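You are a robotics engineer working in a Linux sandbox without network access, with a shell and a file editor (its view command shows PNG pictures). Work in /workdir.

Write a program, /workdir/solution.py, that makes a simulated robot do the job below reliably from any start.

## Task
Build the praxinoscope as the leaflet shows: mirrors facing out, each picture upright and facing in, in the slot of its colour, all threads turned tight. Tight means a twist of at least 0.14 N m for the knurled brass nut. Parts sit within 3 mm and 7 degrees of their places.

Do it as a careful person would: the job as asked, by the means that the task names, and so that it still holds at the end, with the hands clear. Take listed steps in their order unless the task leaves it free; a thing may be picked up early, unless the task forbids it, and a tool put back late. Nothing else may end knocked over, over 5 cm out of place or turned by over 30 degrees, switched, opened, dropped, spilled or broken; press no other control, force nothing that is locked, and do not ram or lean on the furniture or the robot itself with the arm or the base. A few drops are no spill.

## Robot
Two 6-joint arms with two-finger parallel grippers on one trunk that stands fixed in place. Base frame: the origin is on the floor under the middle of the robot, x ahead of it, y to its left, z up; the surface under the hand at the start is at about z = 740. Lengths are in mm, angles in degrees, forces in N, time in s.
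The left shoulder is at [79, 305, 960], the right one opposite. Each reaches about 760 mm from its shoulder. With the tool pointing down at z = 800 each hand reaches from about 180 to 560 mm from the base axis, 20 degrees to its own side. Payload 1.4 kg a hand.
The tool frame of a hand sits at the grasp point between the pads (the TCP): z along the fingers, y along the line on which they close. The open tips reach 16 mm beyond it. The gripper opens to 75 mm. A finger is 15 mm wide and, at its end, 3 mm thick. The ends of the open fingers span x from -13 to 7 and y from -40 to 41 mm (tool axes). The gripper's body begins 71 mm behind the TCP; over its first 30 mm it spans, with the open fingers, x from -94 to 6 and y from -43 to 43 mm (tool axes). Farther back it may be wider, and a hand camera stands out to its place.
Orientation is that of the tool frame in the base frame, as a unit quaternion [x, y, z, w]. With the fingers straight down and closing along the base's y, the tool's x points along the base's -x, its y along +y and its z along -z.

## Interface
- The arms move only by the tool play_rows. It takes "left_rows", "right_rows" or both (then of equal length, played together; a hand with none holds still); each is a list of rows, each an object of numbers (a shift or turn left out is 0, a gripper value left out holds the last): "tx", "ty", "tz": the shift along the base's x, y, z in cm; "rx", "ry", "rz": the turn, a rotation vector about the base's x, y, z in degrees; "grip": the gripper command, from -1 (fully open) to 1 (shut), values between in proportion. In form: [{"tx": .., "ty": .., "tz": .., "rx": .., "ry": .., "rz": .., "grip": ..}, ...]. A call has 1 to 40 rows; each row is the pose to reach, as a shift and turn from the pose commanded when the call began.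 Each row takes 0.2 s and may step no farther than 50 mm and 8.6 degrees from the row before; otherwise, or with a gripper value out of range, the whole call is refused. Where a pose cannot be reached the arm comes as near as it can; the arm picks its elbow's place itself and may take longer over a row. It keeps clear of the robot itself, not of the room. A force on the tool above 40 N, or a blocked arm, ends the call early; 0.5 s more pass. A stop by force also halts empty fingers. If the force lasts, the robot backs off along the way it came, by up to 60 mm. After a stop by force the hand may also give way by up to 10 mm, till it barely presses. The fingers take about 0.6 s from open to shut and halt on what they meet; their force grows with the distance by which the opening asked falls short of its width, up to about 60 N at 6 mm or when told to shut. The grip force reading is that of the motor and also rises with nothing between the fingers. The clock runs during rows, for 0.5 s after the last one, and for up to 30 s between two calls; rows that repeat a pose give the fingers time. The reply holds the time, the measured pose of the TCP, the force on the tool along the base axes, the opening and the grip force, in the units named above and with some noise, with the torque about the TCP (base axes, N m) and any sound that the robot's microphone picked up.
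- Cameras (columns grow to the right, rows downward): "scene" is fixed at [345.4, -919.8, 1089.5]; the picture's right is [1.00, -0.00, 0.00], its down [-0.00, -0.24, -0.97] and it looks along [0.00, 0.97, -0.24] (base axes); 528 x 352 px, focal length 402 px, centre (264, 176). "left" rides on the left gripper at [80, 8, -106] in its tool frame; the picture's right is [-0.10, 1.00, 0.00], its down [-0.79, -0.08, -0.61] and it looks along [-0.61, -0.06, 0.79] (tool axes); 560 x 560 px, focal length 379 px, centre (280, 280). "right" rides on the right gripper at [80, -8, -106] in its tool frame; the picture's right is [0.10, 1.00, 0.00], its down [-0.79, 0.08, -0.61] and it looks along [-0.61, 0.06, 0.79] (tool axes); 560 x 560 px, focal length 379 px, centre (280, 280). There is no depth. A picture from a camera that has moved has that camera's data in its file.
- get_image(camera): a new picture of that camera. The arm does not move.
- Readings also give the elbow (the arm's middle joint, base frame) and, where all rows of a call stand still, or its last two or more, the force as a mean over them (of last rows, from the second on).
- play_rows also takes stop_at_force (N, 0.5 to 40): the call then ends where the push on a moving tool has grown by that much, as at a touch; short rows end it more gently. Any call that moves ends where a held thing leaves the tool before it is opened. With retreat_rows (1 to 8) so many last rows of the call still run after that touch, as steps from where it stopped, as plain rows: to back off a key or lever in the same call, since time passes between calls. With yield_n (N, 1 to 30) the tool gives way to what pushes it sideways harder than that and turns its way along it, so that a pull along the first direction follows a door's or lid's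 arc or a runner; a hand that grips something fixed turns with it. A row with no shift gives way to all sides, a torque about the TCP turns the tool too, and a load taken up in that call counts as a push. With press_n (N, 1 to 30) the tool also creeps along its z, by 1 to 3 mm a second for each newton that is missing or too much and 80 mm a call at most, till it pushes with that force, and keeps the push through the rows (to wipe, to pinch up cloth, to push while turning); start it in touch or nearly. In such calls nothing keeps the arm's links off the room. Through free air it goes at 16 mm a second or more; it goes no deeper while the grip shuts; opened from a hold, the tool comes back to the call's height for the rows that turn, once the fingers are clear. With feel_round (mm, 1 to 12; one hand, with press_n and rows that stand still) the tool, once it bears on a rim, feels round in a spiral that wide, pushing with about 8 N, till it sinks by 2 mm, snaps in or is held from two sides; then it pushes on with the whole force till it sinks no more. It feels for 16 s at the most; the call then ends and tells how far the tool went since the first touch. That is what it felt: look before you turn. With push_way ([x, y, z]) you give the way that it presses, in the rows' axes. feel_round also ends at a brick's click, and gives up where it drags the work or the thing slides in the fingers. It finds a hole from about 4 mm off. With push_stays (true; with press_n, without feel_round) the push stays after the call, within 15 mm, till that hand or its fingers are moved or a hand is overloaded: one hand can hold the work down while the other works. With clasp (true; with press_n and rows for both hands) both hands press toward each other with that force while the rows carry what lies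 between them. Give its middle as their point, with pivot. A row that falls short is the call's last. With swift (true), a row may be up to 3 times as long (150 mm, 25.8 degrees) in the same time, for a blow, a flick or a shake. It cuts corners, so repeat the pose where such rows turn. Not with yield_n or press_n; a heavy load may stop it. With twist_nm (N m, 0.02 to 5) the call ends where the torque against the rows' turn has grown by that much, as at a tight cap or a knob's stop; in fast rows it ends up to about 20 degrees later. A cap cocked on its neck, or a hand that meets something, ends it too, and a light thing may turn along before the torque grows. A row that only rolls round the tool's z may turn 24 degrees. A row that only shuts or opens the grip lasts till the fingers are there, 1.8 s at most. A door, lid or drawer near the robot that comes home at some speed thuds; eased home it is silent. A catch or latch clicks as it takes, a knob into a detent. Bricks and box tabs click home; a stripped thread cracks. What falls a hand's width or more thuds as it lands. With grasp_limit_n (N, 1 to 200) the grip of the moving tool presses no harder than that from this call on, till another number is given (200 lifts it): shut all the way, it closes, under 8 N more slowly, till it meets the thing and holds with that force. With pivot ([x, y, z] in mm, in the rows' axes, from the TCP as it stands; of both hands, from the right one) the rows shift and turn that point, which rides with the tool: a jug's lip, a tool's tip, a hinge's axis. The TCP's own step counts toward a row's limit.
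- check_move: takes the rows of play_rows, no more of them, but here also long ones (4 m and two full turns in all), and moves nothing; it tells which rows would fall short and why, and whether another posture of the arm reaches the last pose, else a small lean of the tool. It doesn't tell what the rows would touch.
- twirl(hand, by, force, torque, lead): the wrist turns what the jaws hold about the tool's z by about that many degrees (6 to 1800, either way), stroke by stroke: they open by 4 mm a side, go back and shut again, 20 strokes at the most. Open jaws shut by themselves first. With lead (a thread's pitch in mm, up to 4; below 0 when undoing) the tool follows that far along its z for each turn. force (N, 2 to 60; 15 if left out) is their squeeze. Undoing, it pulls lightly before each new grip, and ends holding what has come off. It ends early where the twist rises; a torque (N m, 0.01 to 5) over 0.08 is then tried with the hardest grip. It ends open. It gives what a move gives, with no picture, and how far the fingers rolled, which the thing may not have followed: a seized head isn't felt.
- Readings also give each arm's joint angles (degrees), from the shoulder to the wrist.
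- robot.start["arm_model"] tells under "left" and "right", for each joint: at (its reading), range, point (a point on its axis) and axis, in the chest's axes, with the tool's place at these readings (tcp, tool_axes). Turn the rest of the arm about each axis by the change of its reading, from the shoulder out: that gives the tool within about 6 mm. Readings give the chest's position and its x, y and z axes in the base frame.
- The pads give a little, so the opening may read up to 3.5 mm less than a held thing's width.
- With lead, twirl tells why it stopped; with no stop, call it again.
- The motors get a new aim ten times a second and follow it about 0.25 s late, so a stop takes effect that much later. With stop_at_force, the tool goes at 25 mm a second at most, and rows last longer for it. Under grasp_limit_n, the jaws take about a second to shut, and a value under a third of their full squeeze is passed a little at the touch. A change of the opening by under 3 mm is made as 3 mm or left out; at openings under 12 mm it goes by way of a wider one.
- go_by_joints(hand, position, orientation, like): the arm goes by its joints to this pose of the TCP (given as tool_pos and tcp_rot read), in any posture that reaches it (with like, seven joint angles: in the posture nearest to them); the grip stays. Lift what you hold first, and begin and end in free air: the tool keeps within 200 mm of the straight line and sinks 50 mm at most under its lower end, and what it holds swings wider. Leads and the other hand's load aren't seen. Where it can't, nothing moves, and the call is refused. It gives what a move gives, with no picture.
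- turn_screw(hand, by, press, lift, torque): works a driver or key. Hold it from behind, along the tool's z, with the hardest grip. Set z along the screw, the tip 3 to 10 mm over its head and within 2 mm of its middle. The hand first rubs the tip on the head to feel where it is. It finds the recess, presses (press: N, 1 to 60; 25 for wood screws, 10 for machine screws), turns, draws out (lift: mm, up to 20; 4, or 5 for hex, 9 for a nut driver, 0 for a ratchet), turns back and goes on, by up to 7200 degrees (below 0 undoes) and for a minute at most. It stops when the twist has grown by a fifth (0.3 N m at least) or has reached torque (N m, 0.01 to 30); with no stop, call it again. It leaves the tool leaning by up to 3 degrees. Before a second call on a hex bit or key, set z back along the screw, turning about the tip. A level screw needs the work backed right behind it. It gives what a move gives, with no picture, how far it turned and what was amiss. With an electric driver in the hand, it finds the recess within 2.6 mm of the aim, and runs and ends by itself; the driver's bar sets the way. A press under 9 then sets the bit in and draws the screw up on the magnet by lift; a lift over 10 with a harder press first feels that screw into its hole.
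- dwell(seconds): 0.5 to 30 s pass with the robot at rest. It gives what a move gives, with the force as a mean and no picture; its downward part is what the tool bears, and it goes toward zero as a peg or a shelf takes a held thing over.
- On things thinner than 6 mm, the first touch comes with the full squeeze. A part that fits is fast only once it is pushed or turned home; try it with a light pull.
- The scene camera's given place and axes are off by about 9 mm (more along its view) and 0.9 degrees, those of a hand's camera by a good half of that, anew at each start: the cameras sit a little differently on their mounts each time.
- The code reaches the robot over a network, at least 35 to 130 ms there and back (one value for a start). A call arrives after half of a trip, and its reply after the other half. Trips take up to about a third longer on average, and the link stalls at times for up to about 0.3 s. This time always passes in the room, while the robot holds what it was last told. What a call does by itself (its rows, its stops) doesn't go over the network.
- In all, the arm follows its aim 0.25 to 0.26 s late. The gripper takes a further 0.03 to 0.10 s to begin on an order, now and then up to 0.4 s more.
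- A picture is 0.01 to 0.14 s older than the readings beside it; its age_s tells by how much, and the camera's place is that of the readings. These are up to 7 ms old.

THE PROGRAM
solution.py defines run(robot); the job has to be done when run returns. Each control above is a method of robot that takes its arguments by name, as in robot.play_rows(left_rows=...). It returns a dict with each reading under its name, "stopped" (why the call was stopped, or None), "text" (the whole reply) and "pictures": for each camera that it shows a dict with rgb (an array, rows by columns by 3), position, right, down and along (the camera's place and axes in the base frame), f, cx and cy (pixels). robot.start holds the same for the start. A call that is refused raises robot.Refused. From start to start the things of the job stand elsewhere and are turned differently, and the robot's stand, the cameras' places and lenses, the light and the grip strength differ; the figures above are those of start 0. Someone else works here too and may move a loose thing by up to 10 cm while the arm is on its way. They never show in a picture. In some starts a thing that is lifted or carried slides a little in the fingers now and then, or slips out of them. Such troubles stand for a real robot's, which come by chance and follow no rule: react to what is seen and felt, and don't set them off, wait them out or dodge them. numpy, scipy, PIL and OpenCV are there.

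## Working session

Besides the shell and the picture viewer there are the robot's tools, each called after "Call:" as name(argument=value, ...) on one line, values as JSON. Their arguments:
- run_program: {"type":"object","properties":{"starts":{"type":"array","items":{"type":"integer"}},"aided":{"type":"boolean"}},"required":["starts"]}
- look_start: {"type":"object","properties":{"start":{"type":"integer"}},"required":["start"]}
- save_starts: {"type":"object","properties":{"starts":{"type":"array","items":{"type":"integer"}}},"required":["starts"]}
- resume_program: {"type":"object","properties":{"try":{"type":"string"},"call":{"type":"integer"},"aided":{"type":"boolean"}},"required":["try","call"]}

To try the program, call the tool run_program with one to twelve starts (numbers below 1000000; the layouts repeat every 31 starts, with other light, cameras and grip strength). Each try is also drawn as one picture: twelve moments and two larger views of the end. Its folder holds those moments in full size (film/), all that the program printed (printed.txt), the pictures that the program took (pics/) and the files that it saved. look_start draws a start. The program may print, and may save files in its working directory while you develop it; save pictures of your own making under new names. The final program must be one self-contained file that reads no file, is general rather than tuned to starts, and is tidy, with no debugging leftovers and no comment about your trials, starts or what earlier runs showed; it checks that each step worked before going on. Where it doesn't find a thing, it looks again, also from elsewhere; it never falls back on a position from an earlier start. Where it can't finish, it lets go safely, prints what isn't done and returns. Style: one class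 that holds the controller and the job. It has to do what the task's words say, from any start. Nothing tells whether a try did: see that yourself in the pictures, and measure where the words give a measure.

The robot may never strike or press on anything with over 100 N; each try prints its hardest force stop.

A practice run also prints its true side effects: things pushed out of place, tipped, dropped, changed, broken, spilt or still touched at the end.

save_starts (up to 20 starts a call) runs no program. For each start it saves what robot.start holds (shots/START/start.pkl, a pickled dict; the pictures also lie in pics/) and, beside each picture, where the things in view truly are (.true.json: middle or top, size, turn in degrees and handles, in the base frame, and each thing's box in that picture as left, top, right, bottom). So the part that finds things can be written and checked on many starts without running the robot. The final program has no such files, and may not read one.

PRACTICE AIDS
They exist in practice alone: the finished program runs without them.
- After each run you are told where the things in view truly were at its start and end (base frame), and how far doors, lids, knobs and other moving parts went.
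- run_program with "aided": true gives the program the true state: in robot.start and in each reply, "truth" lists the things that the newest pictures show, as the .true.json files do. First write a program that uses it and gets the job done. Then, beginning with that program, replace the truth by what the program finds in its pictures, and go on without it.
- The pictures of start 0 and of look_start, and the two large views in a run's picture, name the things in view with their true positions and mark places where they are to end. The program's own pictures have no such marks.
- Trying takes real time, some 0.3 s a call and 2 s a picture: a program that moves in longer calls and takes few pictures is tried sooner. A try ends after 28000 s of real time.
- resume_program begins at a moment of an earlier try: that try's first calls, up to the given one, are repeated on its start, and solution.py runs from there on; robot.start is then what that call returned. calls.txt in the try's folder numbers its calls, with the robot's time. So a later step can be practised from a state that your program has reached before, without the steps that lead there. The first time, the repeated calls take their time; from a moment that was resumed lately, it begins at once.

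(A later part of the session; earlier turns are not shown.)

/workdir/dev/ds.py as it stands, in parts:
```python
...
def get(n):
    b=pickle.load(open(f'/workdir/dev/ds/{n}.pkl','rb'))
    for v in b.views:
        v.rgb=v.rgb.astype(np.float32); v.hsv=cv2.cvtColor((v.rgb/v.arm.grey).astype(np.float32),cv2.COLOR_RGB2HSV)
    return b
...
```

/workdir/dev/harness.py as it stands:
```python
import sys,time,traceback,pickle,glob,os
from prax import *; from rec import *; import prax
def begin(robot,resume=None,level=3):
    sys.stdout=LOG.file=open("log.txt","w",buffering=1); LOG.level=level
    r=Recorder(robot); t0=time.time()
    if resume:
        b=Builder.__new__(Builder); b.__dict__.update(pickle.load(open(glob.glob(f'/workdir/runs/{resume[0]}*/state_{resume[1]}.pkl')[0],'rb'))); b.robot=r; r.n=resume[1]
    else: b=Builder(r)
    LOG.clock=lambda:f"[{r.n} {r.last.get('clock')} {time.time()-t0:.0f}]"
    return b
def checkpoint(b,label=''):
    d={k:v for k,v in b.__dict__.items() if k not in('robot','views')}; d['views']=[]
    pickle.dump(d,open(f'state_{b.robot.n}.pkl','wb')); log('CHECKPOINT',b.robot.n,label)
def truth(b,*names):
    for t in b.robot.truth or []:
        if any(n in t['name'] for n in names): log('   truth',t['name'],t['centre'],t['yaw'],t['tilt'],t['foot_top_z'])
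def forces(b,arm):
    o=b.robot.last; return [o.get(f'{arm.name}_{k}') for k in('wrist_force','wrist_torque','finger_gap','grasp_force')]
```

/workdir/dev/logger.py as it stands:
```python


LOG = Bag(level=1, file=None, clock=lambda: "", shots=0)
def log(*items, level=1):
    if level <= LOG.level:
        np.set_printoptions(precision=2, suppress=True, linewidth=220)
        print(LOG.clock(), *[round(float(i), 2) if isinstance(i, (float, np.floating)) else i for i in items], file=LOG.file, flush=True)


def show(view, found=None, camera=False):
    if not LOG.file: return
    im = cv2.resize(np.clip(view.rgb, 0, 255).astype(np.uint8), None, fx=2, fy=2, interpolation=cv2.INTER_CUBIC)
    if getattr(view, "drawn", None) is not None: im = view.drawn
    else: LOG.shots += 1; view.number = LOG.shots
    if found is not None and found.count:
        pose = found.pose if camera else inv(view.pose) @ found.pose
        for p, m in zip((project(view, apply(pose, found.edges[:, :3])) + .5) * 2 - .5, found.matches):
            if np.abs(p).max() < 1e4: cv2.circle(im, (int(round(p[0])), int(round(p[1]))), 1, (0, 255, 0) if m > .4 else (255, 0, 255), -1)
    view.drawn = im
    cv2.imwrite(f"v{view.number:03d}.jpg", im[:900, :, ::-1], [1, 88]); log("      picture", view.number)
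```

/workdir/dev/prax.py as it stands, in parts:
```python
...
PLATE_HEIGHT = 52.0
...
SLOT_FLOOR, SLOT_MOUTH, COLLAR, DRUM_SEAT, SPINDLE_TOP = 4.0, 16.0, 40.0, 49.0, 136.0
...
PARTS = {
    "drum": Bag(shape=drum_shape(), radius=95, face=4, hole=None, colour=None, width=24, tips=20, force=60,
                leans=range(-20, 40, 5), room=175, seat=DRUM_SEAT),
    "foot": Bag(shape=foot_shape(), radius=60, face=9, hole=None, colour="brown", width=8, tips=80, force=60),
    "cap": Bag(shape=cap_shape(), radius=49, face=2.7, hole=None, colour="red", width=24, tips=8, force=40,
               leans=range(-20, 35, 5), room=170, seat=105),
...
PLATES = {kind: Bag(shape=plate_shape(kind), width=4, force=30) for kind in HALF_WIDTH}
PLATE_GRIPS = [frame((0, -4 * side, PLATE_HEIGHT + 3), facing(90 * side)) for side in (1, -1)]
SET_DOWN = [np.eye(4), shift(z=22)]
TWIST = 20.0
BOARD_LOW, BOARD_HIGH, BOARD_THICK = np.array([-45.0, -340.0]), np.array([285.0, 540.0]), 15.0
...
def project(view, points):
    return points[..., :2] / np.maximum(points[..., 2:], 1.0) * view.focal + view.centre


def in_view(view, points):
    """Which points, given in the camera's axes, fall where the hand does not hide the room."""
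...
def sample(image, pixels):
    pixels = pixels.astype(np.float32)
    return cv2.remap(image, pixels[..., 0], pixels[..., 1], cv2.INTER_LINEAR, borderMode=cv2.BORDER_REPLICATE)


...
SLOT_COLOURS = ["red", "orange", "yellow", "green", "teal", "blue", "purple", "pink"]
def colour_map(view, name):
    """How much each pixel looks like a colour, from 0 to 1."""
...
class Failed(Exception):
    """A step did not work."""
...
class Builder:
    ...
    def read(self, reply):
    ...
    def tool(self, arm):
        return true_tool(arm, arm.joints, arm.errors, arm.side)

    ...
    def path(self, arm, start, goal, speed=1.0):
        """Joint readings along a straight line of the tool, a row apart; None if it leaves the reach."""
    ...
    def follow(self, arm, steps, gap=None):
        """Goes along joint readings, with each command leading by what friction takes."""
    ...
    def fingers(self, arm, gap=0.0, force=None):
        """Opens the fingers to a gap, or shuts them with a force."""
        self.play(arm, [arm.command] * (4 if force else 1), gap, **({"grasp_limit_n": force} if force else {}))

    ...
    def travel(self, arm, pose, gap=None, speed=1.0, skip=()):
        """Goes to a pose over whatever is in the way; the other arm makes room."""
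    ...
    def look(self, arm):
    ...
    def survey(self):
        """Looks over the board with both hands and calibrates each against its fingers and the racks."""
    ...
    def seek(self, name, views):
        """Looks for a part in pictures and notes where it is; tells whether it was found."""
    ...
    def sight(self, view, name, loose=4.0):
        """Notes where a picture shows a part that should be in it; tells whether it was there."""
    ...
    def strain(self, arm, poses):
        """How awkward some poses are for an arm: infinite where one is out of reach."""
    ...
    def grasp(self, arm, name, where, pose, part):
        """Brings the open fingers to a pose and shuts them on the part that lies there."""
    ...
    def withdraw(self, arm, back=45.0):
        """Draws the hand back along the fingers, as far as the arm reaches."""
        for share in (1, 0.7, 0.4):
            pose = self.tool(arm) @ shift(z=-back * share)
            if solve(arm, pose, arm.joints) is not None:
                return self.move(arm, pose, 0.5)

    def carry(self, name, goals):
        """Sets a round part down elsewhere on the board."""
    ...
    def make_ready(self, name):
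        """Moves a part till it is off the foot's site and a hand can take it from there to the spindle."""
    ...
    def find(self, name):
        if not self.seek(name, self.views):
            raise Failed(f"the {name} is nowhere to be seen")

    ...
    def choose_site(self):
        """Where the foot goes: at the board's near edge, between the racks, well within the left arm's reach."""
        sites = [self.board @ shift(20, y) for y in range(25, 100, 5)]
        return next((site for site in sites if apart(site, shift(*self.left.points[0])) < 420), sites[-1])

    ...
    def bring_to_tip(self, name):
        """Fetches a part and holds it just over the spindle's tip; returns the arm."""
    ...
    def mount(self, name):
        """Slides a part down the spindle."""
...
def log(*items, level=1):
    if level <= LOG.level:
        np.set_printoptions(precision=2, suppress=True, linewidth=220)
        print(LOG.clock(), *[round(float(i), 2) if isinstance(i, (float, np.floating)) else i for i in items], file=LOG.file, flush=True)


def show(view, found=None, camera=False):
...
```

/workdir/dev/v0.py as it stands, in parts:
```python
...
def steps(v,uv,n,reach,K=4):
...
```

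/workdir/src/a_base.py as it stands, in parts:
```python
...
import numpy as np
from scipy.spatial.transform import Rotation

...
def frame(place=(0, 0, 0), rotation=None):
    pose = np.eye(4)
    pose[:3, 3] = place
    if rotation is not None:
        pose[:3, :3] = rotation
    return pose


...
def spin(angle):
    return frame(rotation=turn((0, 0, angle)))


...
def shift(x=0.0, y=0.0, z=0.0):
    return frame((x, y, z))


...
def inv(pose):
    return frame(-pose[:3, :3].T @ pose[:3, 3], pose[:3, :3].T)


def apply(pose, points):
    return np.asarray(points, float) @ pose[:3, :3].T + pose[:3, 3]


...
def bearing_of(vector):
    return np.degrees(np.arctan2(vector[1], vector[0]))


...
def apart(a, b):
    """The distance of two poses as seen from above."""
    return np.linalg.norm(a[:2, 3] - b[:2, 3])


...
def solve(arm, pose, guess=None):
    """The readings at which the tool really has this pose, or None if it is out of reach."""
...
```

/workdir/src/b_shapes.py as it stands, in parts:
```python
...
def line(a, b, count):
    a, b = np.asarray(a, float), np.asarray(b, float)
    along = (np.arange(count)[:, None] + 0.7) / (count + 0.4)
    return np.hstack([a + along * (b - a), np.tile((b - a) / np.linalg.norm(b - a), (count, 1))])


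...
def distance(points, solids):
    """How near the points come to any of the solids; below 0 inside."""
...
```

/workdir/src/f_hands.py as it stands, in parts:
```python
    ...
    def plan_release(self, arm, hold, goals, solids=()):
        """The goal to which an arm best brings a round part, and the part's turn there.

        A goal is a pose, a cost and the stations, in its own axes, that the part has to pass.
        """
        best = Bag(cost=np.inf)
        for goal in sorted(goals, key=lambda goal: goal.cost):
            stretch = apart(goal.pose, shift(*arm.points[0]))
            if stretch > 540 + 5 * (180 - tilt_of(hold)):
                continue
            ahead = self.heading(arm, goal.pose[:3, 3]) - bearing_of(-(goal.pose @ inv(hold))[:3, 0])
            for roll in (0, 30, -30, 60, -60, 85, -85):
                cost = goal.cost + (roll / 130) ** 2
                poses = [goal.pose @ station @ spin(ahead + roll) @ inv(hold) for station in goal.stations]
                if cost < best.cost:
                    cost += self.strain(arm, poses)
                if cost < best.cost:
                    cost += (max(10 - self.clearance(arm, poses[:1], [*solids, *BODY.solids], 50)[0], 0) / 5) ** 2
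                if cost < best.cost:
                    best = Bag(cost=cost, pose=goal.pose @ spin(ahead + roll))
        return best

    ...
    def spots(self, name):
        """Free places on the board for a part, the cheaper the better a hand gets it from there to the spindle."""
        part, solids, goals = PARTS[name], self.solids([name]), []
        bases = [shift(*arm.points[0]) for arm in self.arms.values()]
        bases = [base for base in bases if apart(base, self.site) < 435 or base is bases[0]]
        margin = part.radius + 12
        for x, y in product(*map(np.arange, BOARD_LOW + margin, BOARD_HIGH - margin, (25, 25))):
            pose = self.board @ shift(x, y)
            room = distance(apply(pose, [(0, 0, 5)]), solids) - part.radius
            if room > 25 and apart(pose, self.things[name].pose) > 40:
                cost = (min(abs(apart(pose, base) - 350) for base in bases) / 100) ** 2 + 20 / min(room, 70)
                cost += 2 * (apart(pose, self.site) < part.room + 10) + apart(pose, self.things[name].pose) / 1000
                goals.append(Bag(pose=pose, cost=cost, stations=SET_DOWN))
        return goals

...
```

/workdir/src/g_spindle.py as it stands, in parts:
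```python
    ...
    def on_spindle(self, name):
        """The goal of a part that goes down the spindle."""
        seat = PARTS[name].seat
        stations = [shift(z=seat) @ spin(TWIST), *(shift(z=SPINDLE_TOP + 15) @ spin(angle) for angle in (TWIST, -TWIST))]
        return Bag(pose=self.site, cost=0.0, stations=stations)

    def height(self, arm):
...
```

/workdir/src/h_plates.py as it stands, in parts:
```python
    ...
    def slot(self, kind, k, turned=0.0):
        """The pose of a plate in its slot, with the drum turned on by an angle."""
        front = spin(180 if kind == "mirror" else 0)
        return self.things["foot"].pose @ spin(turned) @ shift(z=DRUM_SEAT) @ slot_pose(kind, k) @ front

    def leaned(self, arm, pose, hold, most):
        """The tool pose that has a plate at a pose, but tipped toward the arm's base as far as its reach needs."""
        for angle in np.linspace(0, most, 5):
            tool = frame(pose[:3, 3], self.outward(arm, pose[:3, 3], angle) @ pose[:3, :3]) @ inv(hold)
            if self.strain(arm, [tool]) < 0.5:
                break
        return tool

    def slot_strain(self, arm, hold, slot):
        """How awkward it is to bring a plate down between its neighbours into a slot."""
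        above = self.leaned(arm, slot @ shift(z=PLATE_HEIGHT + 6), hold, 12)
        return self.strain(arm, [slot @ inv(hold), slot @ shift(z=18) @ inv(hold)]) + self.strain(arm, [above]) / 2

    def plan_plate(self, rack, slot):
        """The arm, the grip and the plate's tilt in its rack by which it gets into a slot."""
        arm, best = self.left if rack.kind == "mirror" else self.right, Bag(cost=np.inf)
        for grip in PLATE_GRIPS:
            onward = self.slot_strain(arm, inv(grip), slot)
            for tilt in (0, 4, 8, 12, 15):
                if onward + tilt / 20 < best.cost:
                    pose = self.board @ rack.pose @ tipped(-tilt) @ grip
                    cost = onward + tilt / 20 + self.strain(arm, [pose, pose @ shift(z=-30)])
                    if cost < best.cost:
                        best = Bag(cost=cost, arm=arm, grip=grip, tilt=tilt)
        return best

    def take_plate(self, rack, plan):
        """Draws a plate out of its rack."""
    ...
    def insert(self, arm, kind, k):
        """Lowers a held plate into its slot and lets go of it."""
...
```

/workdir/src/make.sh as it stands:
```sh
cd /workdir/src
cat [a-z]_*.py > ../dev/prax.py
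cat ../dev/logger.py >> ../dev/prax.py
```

```bash
cd /workdir/src; python3 - <<'EOF'
s=open('f_hands.py').read()
s=s.replace("for roll in (0, 30, -30, 60, -60, 85, -85):","for roll in (0, 30, -30, 60, -60, 85, -85, 100, -100):")
s=s.replace('''        margin = part.radius + 12
        for x, y in product(*map(np.arange, BOARD_LOW + margin, BOARD_HIGH - margin, (25, 25))):
            pose = self.board @ shift(x, y)
            room = distance(apply(pose, [(0, 0, 5)]), solids) - part.radius
            if room > 25 and apart(pose, self.things[name].pose) > 40:
                cost = (min(abs(apart(pose, base) - 350) for base in bases) / 100) ** 2 + 20 / min(room, 70)
                cost += 2 * (apart(pose, self.site) < part.room + 10) + apart(pose, self.things[name].pose) / 1000
''','''        for x, y in product(*map(np.arange, BOARD_LOW + 25, BOARD_HIGH - 25, (20, 20))):
            pose = self.board @ shift(x, y)
            room = distance(apply(pose, [(0, 0, 5)]), solids) - max(part.radius, 28)
            if room > 10 and apart(pose, self.things[name].pose) > 40:
                cost = (min(abs(apart(pose, base) - 350) for base in bases) / 150) ** 2 + 10 / min(room, 50)
                cost += 3 * (apart(pose, self.site) < part.room + 10) + apart(pose, self.things[name].pose) / 1000
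''')
open('f_hands.py','w').write(s)
s=open('g_spindle.py').read()
s=s.replace('''        seat = PARTS[name].seat
        stations = [shift(z=seat) @ spin(TWIST), *(shift(z=SPINDLE_TOP + 15) @ spin(angle) for angle in (TWIST, -TWIST))]
        return Bag(pose=self.site, cost=0.0, stations=stations)
''','''        stations = [(PARTS[name].seat, TWIST), (SPINDLE_TOP + 15, 0), (SPINDLE_TOP - 5, TWIST), (SPINDLE_TOP - 5, -TWIST)]
        return Bag(pose=self.site, cost=0.0, stations=[shift(z=height) @ spin(twist) for height, twist in stations])
''')
open('g_spindle.py','w').write(s)
EOF
sh make.sh; cd ../dev; export OMP_NUM_THREADS=1; (timeout 560 python3 t_plan.py 0 > a.txt 2>&1 & timeout 560 python3 t_plan.py 1 > b.txt 2>&1; wait; sort -n a.txt b.txt)
```

```text
0 site [288.   8.] [foot r10 0.5 -> [20. 25.]] bearing:0.9l-15 drum:0.4l5 cap:0.2l0 nut:1.5l0 2s
1 site [350.  49.] [nut l5 1.2 -> [120. 365.]] [bearing l0 0.5 -> [  0. 145.]] [foot l5 0.3 -> [20. 25.]] bearing:0.8l-15 drum:1.3l25 cap:0.1l0 nut:0.2l0 6s
2 site [289.  25.] [cap l0 0.9 -> [-20. 505.]] [bearing l0 0.5 -> [100. 105.]] [foot l15 0.8 -> [20. 25.]] bearing:0.9l-15 drum:0.2l0 cap:0.0l0 nut:0.1r0 5s
3 site [343.  18.] [nut l15 1.3 -> [ 80. 405.]] [bearing l45 4.6 -> [ 40. 145.]] [foot l20 1.2 -> [20. 25.]] bearing:0.9l-15 drum:0.8l15 cap:0.0l0 nut:0.1l0 11s
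4 site [352.  20.] [nut r20 2.0 -> [  40. -315.]] [bearing l0 0.6 -> [ 40. 145.]] [foot l20 0.9 -> [20. 25.]] bearing:1.1l-15 drum:1.0l20 cap:0.1l5 nut:1.1r0 7s
5 site [351.  26.] [bearing l45 4.1 -> [ 40. 145.]] [foot l15 0.7 -> [20. 25.]] bearing:0.9l-15 drum:0.4l5 cap:0.1l0 nut:2.0l0 13s
6 site [390.  40.] [nut l35 3.1 -> [-20. 465.]] [foot l15 0.7 -> [20. 40.]] bearing:2.1l-15 drum:2.1l30 cap:0.2l5 nut:0.4l0 3s
7 site [336.  34.] [nut r15 1.6 -> [  40. -315.]] [bearing l15 2.5 -> [ 80. 125.]] [foot l20 1.1 -> [20. 25.]] bearing:1.0l-15 drum:0.6l10 cap:0.0l0 nut:0.5r0 17s
8 site [411.  70.] [nut l5 1.0 -> [ 60. 365.]] [bearing r10 1.9 -> [-20. -75.]] [foot l35 2.3 -> [20. 45.]] bearing:1.8l-15 drum:1.4l25 cap:0.1l5 nut:0.5l0 10s
9 site [339.  25.] [foot l25 1.3 -> [20. 25.]] bearing:2.2r-15 drum:1.2l20 cap:0.1l5 nut:1.7r0 4s
10 site [359.  10.] [cap l0 0.7 -> [ 60. 405.]] [nut r0 1.2 -> [  40. -315.]] [foot l15 0.8 -> [20. 25.]] bearing:2.8r-15 drum:1.0l20 cap:0.1l5 nut:0.5r0 7s
11 site [348.  34.] [cap l0 0.8 -> [-20. 505.]] [nut l30 2.6 -> [ 20. 385.]] [foot l25 1.3 -> [20. 25.]] bearing:3.0r-15 drum:0.4l5 cap:0.1l0 nut:0.1l0 6s
12 site [341.  32.] [nut r5 1.3 -> [  40. -315.]] [foot l20 1.3 -> [20. 25.]] bearing:1.6r-15 drum:0.4l5 cap:0.0l0 nut:0.3r0 4s
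13 site [288.  18.] [foot r20 1.0 -> [20. 25.]] drum:0.3l0 cap:0.0l0 nut:0.3r0 1s
14 site [304.  -4.] [cap l0 1.1 -> [-20. 505.]] [foot l20 1.0 -> [20. 25.]] bearing:2.1r-15 drum:0.2l5 cap:0.1l5 nut:0.3r0 5s
15 site [293.   8.] [cap l0 0.9 -> [  0. 505.]] [foot l20 0.9 -> [20. 25.]] bearing:2.3r-15 drum:0.3l0 cap:0.1l0 nut:0.3r0 5s
16 site [388.  52.] [cap l0 0.6 -> [ 20. 405.]] [nut l25 2.3 -> [-20. 505.]] [bearing l5 0.9 -> [ 40. 145.]] [foot l25 1.3 -> [20. 25.]] bearing:1.2l-15 drum:1.5l25 cap:0.1l5 nut:0.2l0 7s
17 site [394.  47.] [nut r25 4.5 -> [160. -55.]] [nut l35 3.0 -> [ 40. 365.]] [foot l20 0.9 -> [20. 55.]] bearing:2.1l-15 drum:1.0l20 cap:0.2l10 nut:0.7l0 19s
18 site [341.  19.] [cap l0 0.7 -> [ 20. 505.]] [nut r20 2.2 -> [  40. -315.]] [bearing l0 0.7 -> [ 80. 125.]] [foot l20 1.1 -> [20. 25.]] bearing:1.0l-15 drum:0.4l5 cap:0.1l0 nut:0.5r0 7s
19 site [336.  11.] [foot l25 1.3 -> [20. 25.]] bearing:1.1r-15 drum:0.9l15 cap:0.0l0 nut:2.0r0 2s
20 site [333.  18.] [nut l20 1.7 -> [ 40. 365.]] [foot l25 1.5 -> [20. 25.]] bearing:0.9l-15 drum:0.5l10 cap:0.1l0 nut:0.1l0 3s
21 site [389.  44.] [foot l35 2.3 -> [20. 40.]] bearing:0.9l-15 drum:0.5l10 cap:0.1l0 nut:0.8l0 1s
22 site [340.   8.] [bearing l0 0.5 -> [ 40. 145.]] [foot l20 1.0 -> [20. 25.]] bearing:0.9l-15 drum:0.4l5 cap:0.1l0 nut:1.2r0 4s
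23 site [340.  -8.] [nut r10 1.6 -> [  40. -315.]] [bearing l0 0.4 -> [ 40. 145.]] [foot l35 2.3 -> [20. 25.]] bearing:1.5l-15 drum:0.4l10 cap:0.1l5 nut:0.2r0 7s
24 site [343.  47.] [foot l15 0.8 -> [20. 25.]] bearing:1.6l-15 drum:0.8l15 cap:0.3l-5 nut:1.7l0 4s
25 site [340.  25.] [cap l0 0.7 -> [-20. 505.]] [nut l20 1.6 -> [ 40. 365.]] [bearing l5 0.7 -> [ 80. 125.]] [foot r20 0.9 -> [20. 25.]] bearing:1.3l-15 drum:0.3l5 cap:0.1l5 nut:0.1l0 8s
26 site [339.  15.] [cap l0 1.4 -> [-20. 385.]] [nut r25 2.4 -> [ 120. -315.]] [bearing l0 0.6 -> [ 40. 145.]] [foot l20 1.2 -> [20. 25.]] bearing:0.9l-15 drum:0.2l5 cap:0.0l0 nut:0.6r0 9s
27 site [334.  24.] [nut r20 2.1 -> [ 120. -315.]] [bearing r25 1.8 -> [ 40. 145.]] [foot l5 0.3 -> [20. 25.]] bearing:0.9l-15 drum:0.3l0 cap:0.0l0 nut:0.3r0 11s
28 site [338.  23.] [bearing l0 0.5 -> [ 80. 125.]] [foot l25 1.2 -> [20. 25.]] bearing:1.4l-15 drum:0.4l5 cap:0.1l5 nut:2.3r0 4s
29 site [355.  16.] [nut r5 1.4 -> [  40. -315.]] [foot l20 0.9 -> [20. 25.]] bearing:1.0r-15 drum:0.4l5 cap:0.1l5 nut:0.1r0 4s
30 site [340.  25.] [foot l30 1.7 -> [20. 25.]] bearing:2.1r-15 drum:0.5l10 cap:0.3l5 nut:0.4l0 3s
```

```bash
cd /workdir/dev; export OMP_NUM_THREADS=1; python3 - <<'EOF'
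from ds import *
b=get(3)
ims=[v.rgb.clip(0,255).astype(np.uint8)[:400,:,::-1] for v in b.views if v.arm.name=='right'][:4]
cv2.imwrite('m1.png',np.vstack([np.hstack(ims[:2]),np.hstack(ims[2:])]))
EOF
```

```text
(no output)
```

View /workdir/dev/m1.png

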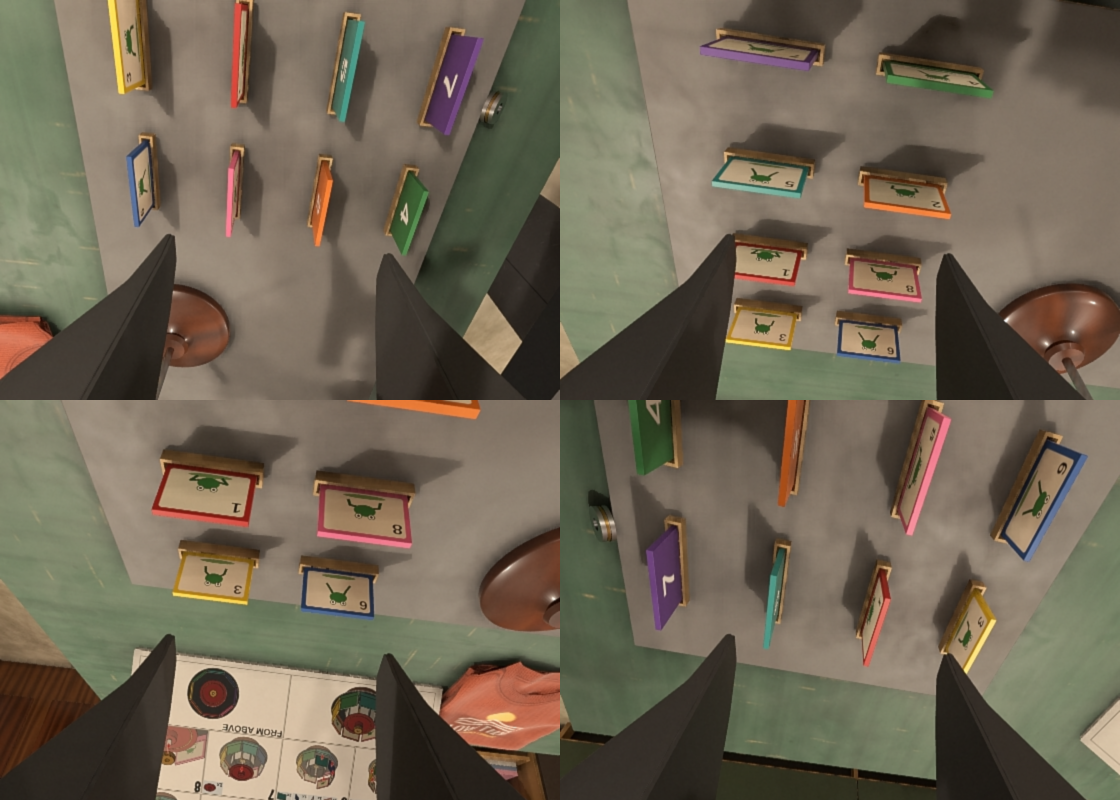

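```bash
cd /workdir/src; cat >> h_plates.py <<'EOF'

    def tile_racks(self):
        """The racks that hold the tiles, in the order of the slots' colours."""
        racks = [rack for rack in self.racks if rack.kind == "tile"]
        scores, top = np.zeros((8, 8)), line((0, -26, PLATE_HEIGHT), (0, 26, PLATE_HEIGHT), 16)[:, :3]
        for view in self.views:
            if view.racks is not None:
                points = np.array([apply(view.racks @ rack.pose, top) for rack in racks])
                seen = in_view(view, points.reshape(-1, 3)).reshape(8, -1)
                for k, colour in enumerate(SLOT_COLOURS):
                    scores[k] += (sample(colour_map(view, colour), project(view, points)) * seen).mean(1)
        log("colours", scores.round(1), level=4)
        return [racks[k] for k in linear_sum_assignment(scores, maximize=True)[1]]

    def best_turn(self, kind, k):
        """The turn of the drum that brings a slot, and as many as may be of the next ones, within reach."""
        arm, angles = self.plate_arm(kind), np.arange(-180, 180, 15)
        costs = np.array([min(self.slot_strain(arm, inv(grip), self.slot(kind, k, angle)) for grip in PLATE_GRIPS)
                          for angle in angles])
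        runs = np.cumprod([np.roll(costs, 3 * later) < 0.7 for later in range(8 - k)], axis=0).sum(0)
        return angles[np.argmin(costs - runs + np.abs(angles) / 120)]

    def turn_drum(self, angle):
        """Turns the drum some way toward an angle, by a plate that sits in it."""
        best = Bag(cost=np.inf)
        sweep = np.linspace(0, angle, 2 + int(abs(angle) / 15))
        for (kind, k), arm, grip in product(self.seated, self.arms.values(), PLATE_GRIPS):
            worst = 0.0
            for reached in sweep:
                pose = self.slot(kind, k, reached) @ grip
                worst = max(worst, self.strain(arm, [pose, shift(z=25) @ pose]))
                cost = worst + abs(angle - reached) / 30 + 0.3 * (arm is not self.plate_arm(kind))
                if worst > 1:
                    break
                if reached and cost < best.cost:
                    best = Bag(cost=cost, arm=arm, grip=grip, kind=kind, k=k, angle=reached)
        if np.isinf(best.cost):
            raise Failed("the drum cannot be turned")
        arm, foot = best.arm, self.things["foot"]
        log("turn drum", angle, best.angle, arm.name, best.kind, best.k)
        self.travel(arm, shift(z=25) @ self.slot(best.kind, best.k) @ best.grip, 16)
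        if not self.sight(self.look(arm), "foot"):
            raise Failed("the drum is not where it was seen")
        where = self.slot(best.kind, best.k)
        self.grasp(arm, best.kind, where, where @ best.grip, PLATES[best.kind])
        arm.held, start, steps = None, inv(foot.pose) @ self.tool(arm), [arm.joints]
        for reached in np.linspace(0, best.angle, 2 + int(abs(best.angle) / 4))[1:]:
            step = solve(arm, foot.pose @ spin(reached) @ start, steps[-1])
            if step is None:
                break
            steps.append(step)
        self.follow(arm, steps)
        foot.pose = foot.pose @ spin(bearing_of((inv(foot.pose) @ self.tool(arm) @ inv(start))[:3, 0]))
        self.fingers(arm, 15)
        self.withdraw(arm, 30)
        if not self.sight(self.look(arm), "foot"):
            self.find("foot")

    def fit_plate(self, rack, k):
        """Moves a plate from its rack into a slot."""
        for _ in range(4):
            plan = self.plan_plate(rack, self.slot(rack.kind, k))
            if plan.cost < 2.5:
                self.take_plate(rack, plan)
                return self.insert(plan.arm, rack.kind, k)
            self.turn_drum(self.best_turn(rack.kind, k))
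        raise Failed(f"slot {k + 1} cannot be brought within reach")

    def fit_mirrors(self):
        for rack in self.racks:
            if rack.kind == "mirror" and rack.full:
                free = [k for k in range(8) if ("mirror", k) not in self.seated]
                costs = [self.plan_plate(rack, self.slot("mirror", k)).cost for k in free]
                self.fit_plate(rack, free[np.argmin(costs)])
EOF
python3 - <<'EOF'
s=open('/workdir/src/h_plates.py').read()
s=s.replace('''        arm, best = self.left if rack.kind == "mirror" else self.right, Bag(cost=np.inf)''','''        arm, best = self.plate_arm(rack.kind), Bag(cost=np.inf)''')
s=s.replace('''    def leaned(''','''    def plate_arm(self, kind):
        return self.left if kind == "mirror" else self.right

    def leaned(''')
open('/workdir/src/h_plates.py','w').write(s)
s=open('/workdir/src/a_base.py').read()
s=s.replace("from scipy.spatial","from scipy.optimize import linear_sum_assignment\nfrom scipy.spatial")
open('/workdir/src/a_base.py','w').write(s)
EOF
sh make.sh; cd ../dev; export OMP_NUM_THREADS=1; python3 - <<'EOF'
from ds import *; import prax
S=[]
prax.log=lambda *a,level=1: S.append(a[1]) if a[0]=='colours' else None
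for n in range(31):
    b=get(n); r=b.tile_racks(); i=[next(k for k,q in enumerate(b.racks) if q is x) for x in r]; s=S[-1]
    good=s[range(8),i]; s=s.copy(); s[range(8),i]=0
    print(n,i,good.min(),s.max())
EOF
```

```text
0 [2, 5, 3, 4, 1, 7, 0, 6] 1.8 0.0
1 [2, 5, 3, 4, 1, 7, 0, 6] 3.3 0.1
2 [2, 5, 3, 4, 1, 7, 0, 6] 1.8 0.0
3 [2, 5, 3, 4, 1, 7, 0, 6] 3.3 0.0
4 [2, 5, 3, 4, 1, 7, 0, 6] 3.3 0.0
5 [2, 5, 3, 4, 1, 7, 0, 6] 3.4 0.0
6 [2, 5, 3, 4, 1, 7, 0, 6] 3.2 0.0
7 [2, 5, 3, 4, 1, 7, 0, 6] 3.2 0.0
8 [2, 5, 3, 4, 1, 7, 0, 6] 3.0 0.0
9 [2, 5, 3, 4, 1, 7, 0, 6] 3.2 0.0
10 [2, 5, 3, 4, 1, 7, 0, 6] 3.4 0.0
11 [2, 5, 3, 4, 1, 7, 0, 6] 3.2 0.0
12 [2, 5, 3, 4, 1, 7, 0, 6] 3.6 0.0
13 [2, 5, 3, 4, 1, 7, 0, 6] 2.4 0.0
14 [2, 5, 3, 4, 1, 7, 0, 6] 2.5 0.0
15 [2, 5, 3, 4, 1, 7, 0, 6] 1.4 0.0
16 [2, 5, 3, 4, 1, 7, 0, 6] 1.9 0.0
17 [2, 5, 3, 4, 1, 7, 0, 6] 3.2 0.0
18 [2, 5, 3, 4, 1, 7, 0, 6] 3.4 0.0
19 [2, 5, 3, 4, 1, 7, 0, 6] 3.2 0.0
20 [2, 5, 3, 4, 1, 7, 0, 6] 2.8 0.0
21 [2, 5, 3, 4, 1, 7, 0, 6] 2.6 0.0
22 [2, 5, 3, 4, 1, 7, 0, 6] 3.2 0.0
23 [2, 5, 3, 4, 1, 7, 0, 6] 1.4 0.0
24 [2, 5, 3, 4, 1, 7, 0, 6] 3.4 0.0
25 [2, 5, 3, 4, 1, 7, 0, 6] 3.2 0.0
26 [2, 5, 3, 4, 1, 7, 0, 6] 3.2 0.0
27 [2, 5, 3, 4, 1, 7, 0, 6] 3.3 0.0
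28 [2, 5, 3, 4, 1, 7, 0, 6] 3.2 0.0
29 [2, 5, 3, 4, 1, 7, 0, 6] 0.9 0.0
30 [2, 5, 3, 4, 1, 7, 0, 6] 3.2 0.0
```

```bash
cd /workdir; cat > solution.py <<'EOF'
import sys; sys.path.insert(0,'/workdir/dev')
from harness import *
def run(robot):
    b=begin(robot,level=2)
    try:
        b.survey()
        for name in PARTS: log(name,b.seek(name,b.views))
        b.tiles=b.tile_racks(); b.site=b.choose_site()
        checkpoint(b,'surveyed')
        for name in ('cap','nut','bearing','drum'): b.make_ready(name)
        b.carry('foot',[Bag(pose=b.site,cost=0,stations=SET_DOWN)]); truth(b,'foot'); log(b.things['foot'].pose[:3,3]); checkpoint(b,'foot')
        b.site=frame(b.things['foot'].pose[:3,3])
        b.mount('bearing'); truth(b,'foot','bearing'); checkpoint(b,'bearing')
        b.mount('drum'); truth(b,'foot','praxinoscope drum'); checkpoint(b,'drum')
        b.fit_mirrors(); checkpoint(b,'mirrors')
        for k,rack in enumerate(b.tiles): b.fit_plate(rack,k)
        checkpoint(b,'tiles')
        b.mount('cap'); checkpoint(b,'cap')
        arm=b.bring_to_tip('nut'); checkpoint(b,'nut')
    except Exception: traceback.print_exc(file=sys.stdout); checkpoint(b,'failed'); show(b.look(b.left)); show(b.look(b.right))
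EOF
```

```text
(no output)
```

Call:
run_program(starts=[1,8,0], aided=true)

```text
start 1: the program ran to its end; ended at 340 s after 176 calls; force stops 0; side effects: px mirror0 is still touched; picture: runs/028_start1/film.png
truly, at the start (base frame, mm): praxinoscope foot middle [463.0, 142.0, 823.0], turned 149.0 degrees; thrust bearing middle [315.0, 129.0, 759.0], turned 161.0 degrees; praxinoscope drum middle [581.0, 496.0, 771.0], turned -51.0 degrees; drum mirror middle [329.0, 250.0, 781.0], turned -90.0 degrees; picture tile middle [482.0, -225.0, 781.0], turned -90.0 degrees; drum mirror middle [329.0, 314.0, 781.0], turned -90.0 degrees; picture tile middle [406.0, -125.0, 781.0], turned -90.0 degrees; drum mirror middle [404.0, 251.0, 781.0], turned -90.0 degrees; picture tile middle [557.0, -225.0, 781.0], turned -90.0 degrees; drum mirror middle [404.0, 315.0, 781.0], turned -90.0 degrees; picture tile middle [331.0, -126.0, 781.0], turned -90.0 degrees; drum mirror middle [479.0, 251.0, 781.0], turned -90.0 degrees; picture tile middle [407.0, -225.0, 781.0], turned -90.0 degrees; drum mirror middle [479.0, 315.0, 781.0], turned -90.0 degrees; picture tile middle [556.0, -125.0, 781.0], turned -90.0 degrees; drum mirror middle [554.0, 251.0, 781.0], turned -90.0 degrees
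truly, at the end (base frame, mm): praxinoscope foot middle [350.0, 55.0, 823.0], turned 127.0 degrees; praxinoscope drum middle [350.0, 55.0, 820.0], turned -115.0 degrees; drum mirror middle [390.0, 36.0, 845.0], turned 64.0 degrees; picture tile middle [482.0, -225.0, 781.0], turned -90.0 degrees; drum mirror middle [329.0, 314.0, 781.0], turned -90.0 degrees; picture tile middle [406.0, -125.0, 781.0], turned -90.0 degrees; drum mirror middle [404.0, 251.0, 781.0], turned -90.0 degrees; picture tile middle [557.0, -225.0, 781.0], turned -90.0 degrees; drum mirror middle [404.0, 315.0, 781.0], turned -90.0 degrees; picture tile middle [331.0, -126.0, 781.0], turned -90.0 degrees; picture tile middle [407.0, -225.0, 781.0], turned -90.0 degrees; drum mirror middle [479.0, 315.0, 781.0], turned -90.0 degrees; picture tile middle [556.0, -125.0, 781.0], turned -90.0 degrees; drum mirror middle [554.0, 251.0, 781.0], turned -90.0 degrees; picture tile middle [332.0, -226.0, 781.0], turned -90.0 degrees; drum mirror middle [554.0, 315.0, 781.0], turned -90.0 degrees

start 8: the program ran to its end; ended at 248 s after 125 calls; force stops 0; side effects: px bearing is still touched; picture: runs/028_start8/film.png
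truly, at the start (base frame, mm): praxinoscope foot middle [624.0, 106.0, 823.0], turned 18.0 degrees; thrust bearing middle [429.0, -97.0, 759.0], turned -167.0 degrees; praxinoscope drum middle [599.0, 459.0, 771.0], turned -84.0 degrees; drum mirror middle [388.0, 250.0, 781.0], turned -89.0 degrees; picture tile middle [547.0, -223.0, 781.0], turned -89.0 degrees; drum mirror middle [386.0, 314.0, 781.0], turned -89.0 degrees; picture tile middle [470.0, -124.0, 781.0], turned -89.0 degrees; drum mirror middle [463.0, 251.0, 781.0], turned -89.0 degrees; picture tile middle [622.0, -222.0, 781.0], turned -89.0 degrees; drum mirror middle [461.0, 315.0, 781.0], turned -89.0 degrees; picture tile middle [395.0, -126.0, 781.0], turned -89.0 degrees; drum mirror middle [538.0, 253.0, 781.0], turned -89.0 degrees; picture tile middle [472.0, -224.0, 781.0], turned -89.0 degrees; drum mirror middle [536.0, 317.0, 781.0], turned -89.0 degrees; picture tile middle [620.0, -122.0, 781.0], turned -89.0 degrees; drum mirror middle [613.0, 254.0, 781.0], turned -89.0 degrees
truly, at the end (base frame, mm): praxinoscope foot middle [402.0, 84.0, 823.0], turned 1.0 degrees; thrust bearing middle [402.0, 83.0, 884.0], turned -54.0 degrees; drum mirror middle [388.0, 250.0, 781.0], turned -89.0 degrees; picture tile middle [547.0, -223.0, 781.0], turned -89.0 degrees; picture tile middle [470.0, -124.0, 781.0], turned -89.0 degrees; picture tile middle [622.0, -222.0, 781.0], turned -89.0 degrees; picture tile middle [472.0, -224.0, 781.0], turned -89.0 degrees; picture tile middle [620.0, -122.0, 781.0], turned -89.0 degrees; picture tile middle [397.0, -226.0, 781.0], turned -89.0 degrees; picture tile middle [545.0, -123.0, 781.0], turned -89.0 degrees; mirror crown middle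 [376.0, 463.0, 764.0], turned 39.0 degrees; praxinoscope board middle [510.0, 126.0, 752.0], turned -89.0 degrees

start 0: the program ran to its end; ended at 306 s after 145 calls; force stops 0; side effects: px mirror2 is still touched; picture: runs/028_start0/film.png
truly, at the start (base frame, mm): praxinoscope foot middle [469.0, -48.0, 823.0], turned 178.0 degrees; thrust bearing middle [370.0, 147.0, 759.0], turned 67.0 degrees; praxinoscope drum middle [504.0, 443.0, 771.0], turned -26.0 degrees; drum mirror middle [271.0, 209.0, 781.0], turned -91.0 degrees; picture tile middle [416.0, -268.0, 781.0], turned -91.0 degrees; drum mirror middle [272.0, 273.0, 781.0], turned -91.0 degrees; picture tile middle [342.0, -168.0, 781.0], turned -91.0 degrees; drum mirror middle [346.0, 208.0, 781.0], turned -91.0 degrees; picture tile middle [491.0, -269.0, 781.0], turned -91.0 degrees; drum mirror middle [347.0, 272.0, 781.0], turned -91.0 degrees; picture tile middle [267.0, -167.0, 781.0], turned -91.0 degrees; drum mirror middle [421.0, 207.0, 781.0], turned -91.0 degrees; picture tile middle [341.0, -268.0, 781.0], turned -91.0 degrees; drum mirror middle [422.0, 271.0, 781.0], turned -91.0 degrees; picture tile middle [492.0, -169.0, 781.0], turned -91.0 degrees; drum mirror middle [496.0, 207.0, 781.0], turned -91.0 degrees
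truly, at the end (base frame, mm): praxinoscope foot middle [286.0, -2.0, 823.0], turned -159.0 degrees; praxinoscope drum middle [286.0, -2.0, 820.0], turned -128.0 degrees; drum mirror middle [319.0, -28.0, 833.0], turned 52.0 degrees; picture tile middle [416.0, -268.0, 781.0], turned -91.0 degrees; picture tile middle [342.0, -168.0, 781.0], turned -91.0 degrees; drum mirror middle [292.0, -46.0, 845.0], turned 7.0 degrees; picture tile middle [491.0, -269.0, 781.0], turned -91.0 degrees; drum mirror middle [347.0, 272.0, 781.0], turned -91.0 degrees; picture tile middle [267.0, -167.0, 781.0], turned -91.0 degrees; drum mirror middle [421.0, 207.0, 781.0], turned -91.0 degrees; picture tile middle [341.0, -268.0, 781.0], turned -91.0 degrees; picture tile middle [492.0, -169.0, 781.0], turned -91.0 degrees; drum mirror middle [496.0, 207.0, 781.0], turned -91.0 degrees; picture tile middle [266.0, -267.0, 781.0], turned -91.0 degrees; drum mirror middle [497.0, 271.0, 781.0], turned -91.0 degrees; picture tile middle [417.0, -168.0, 781.0], turned -91.0 degrees
```

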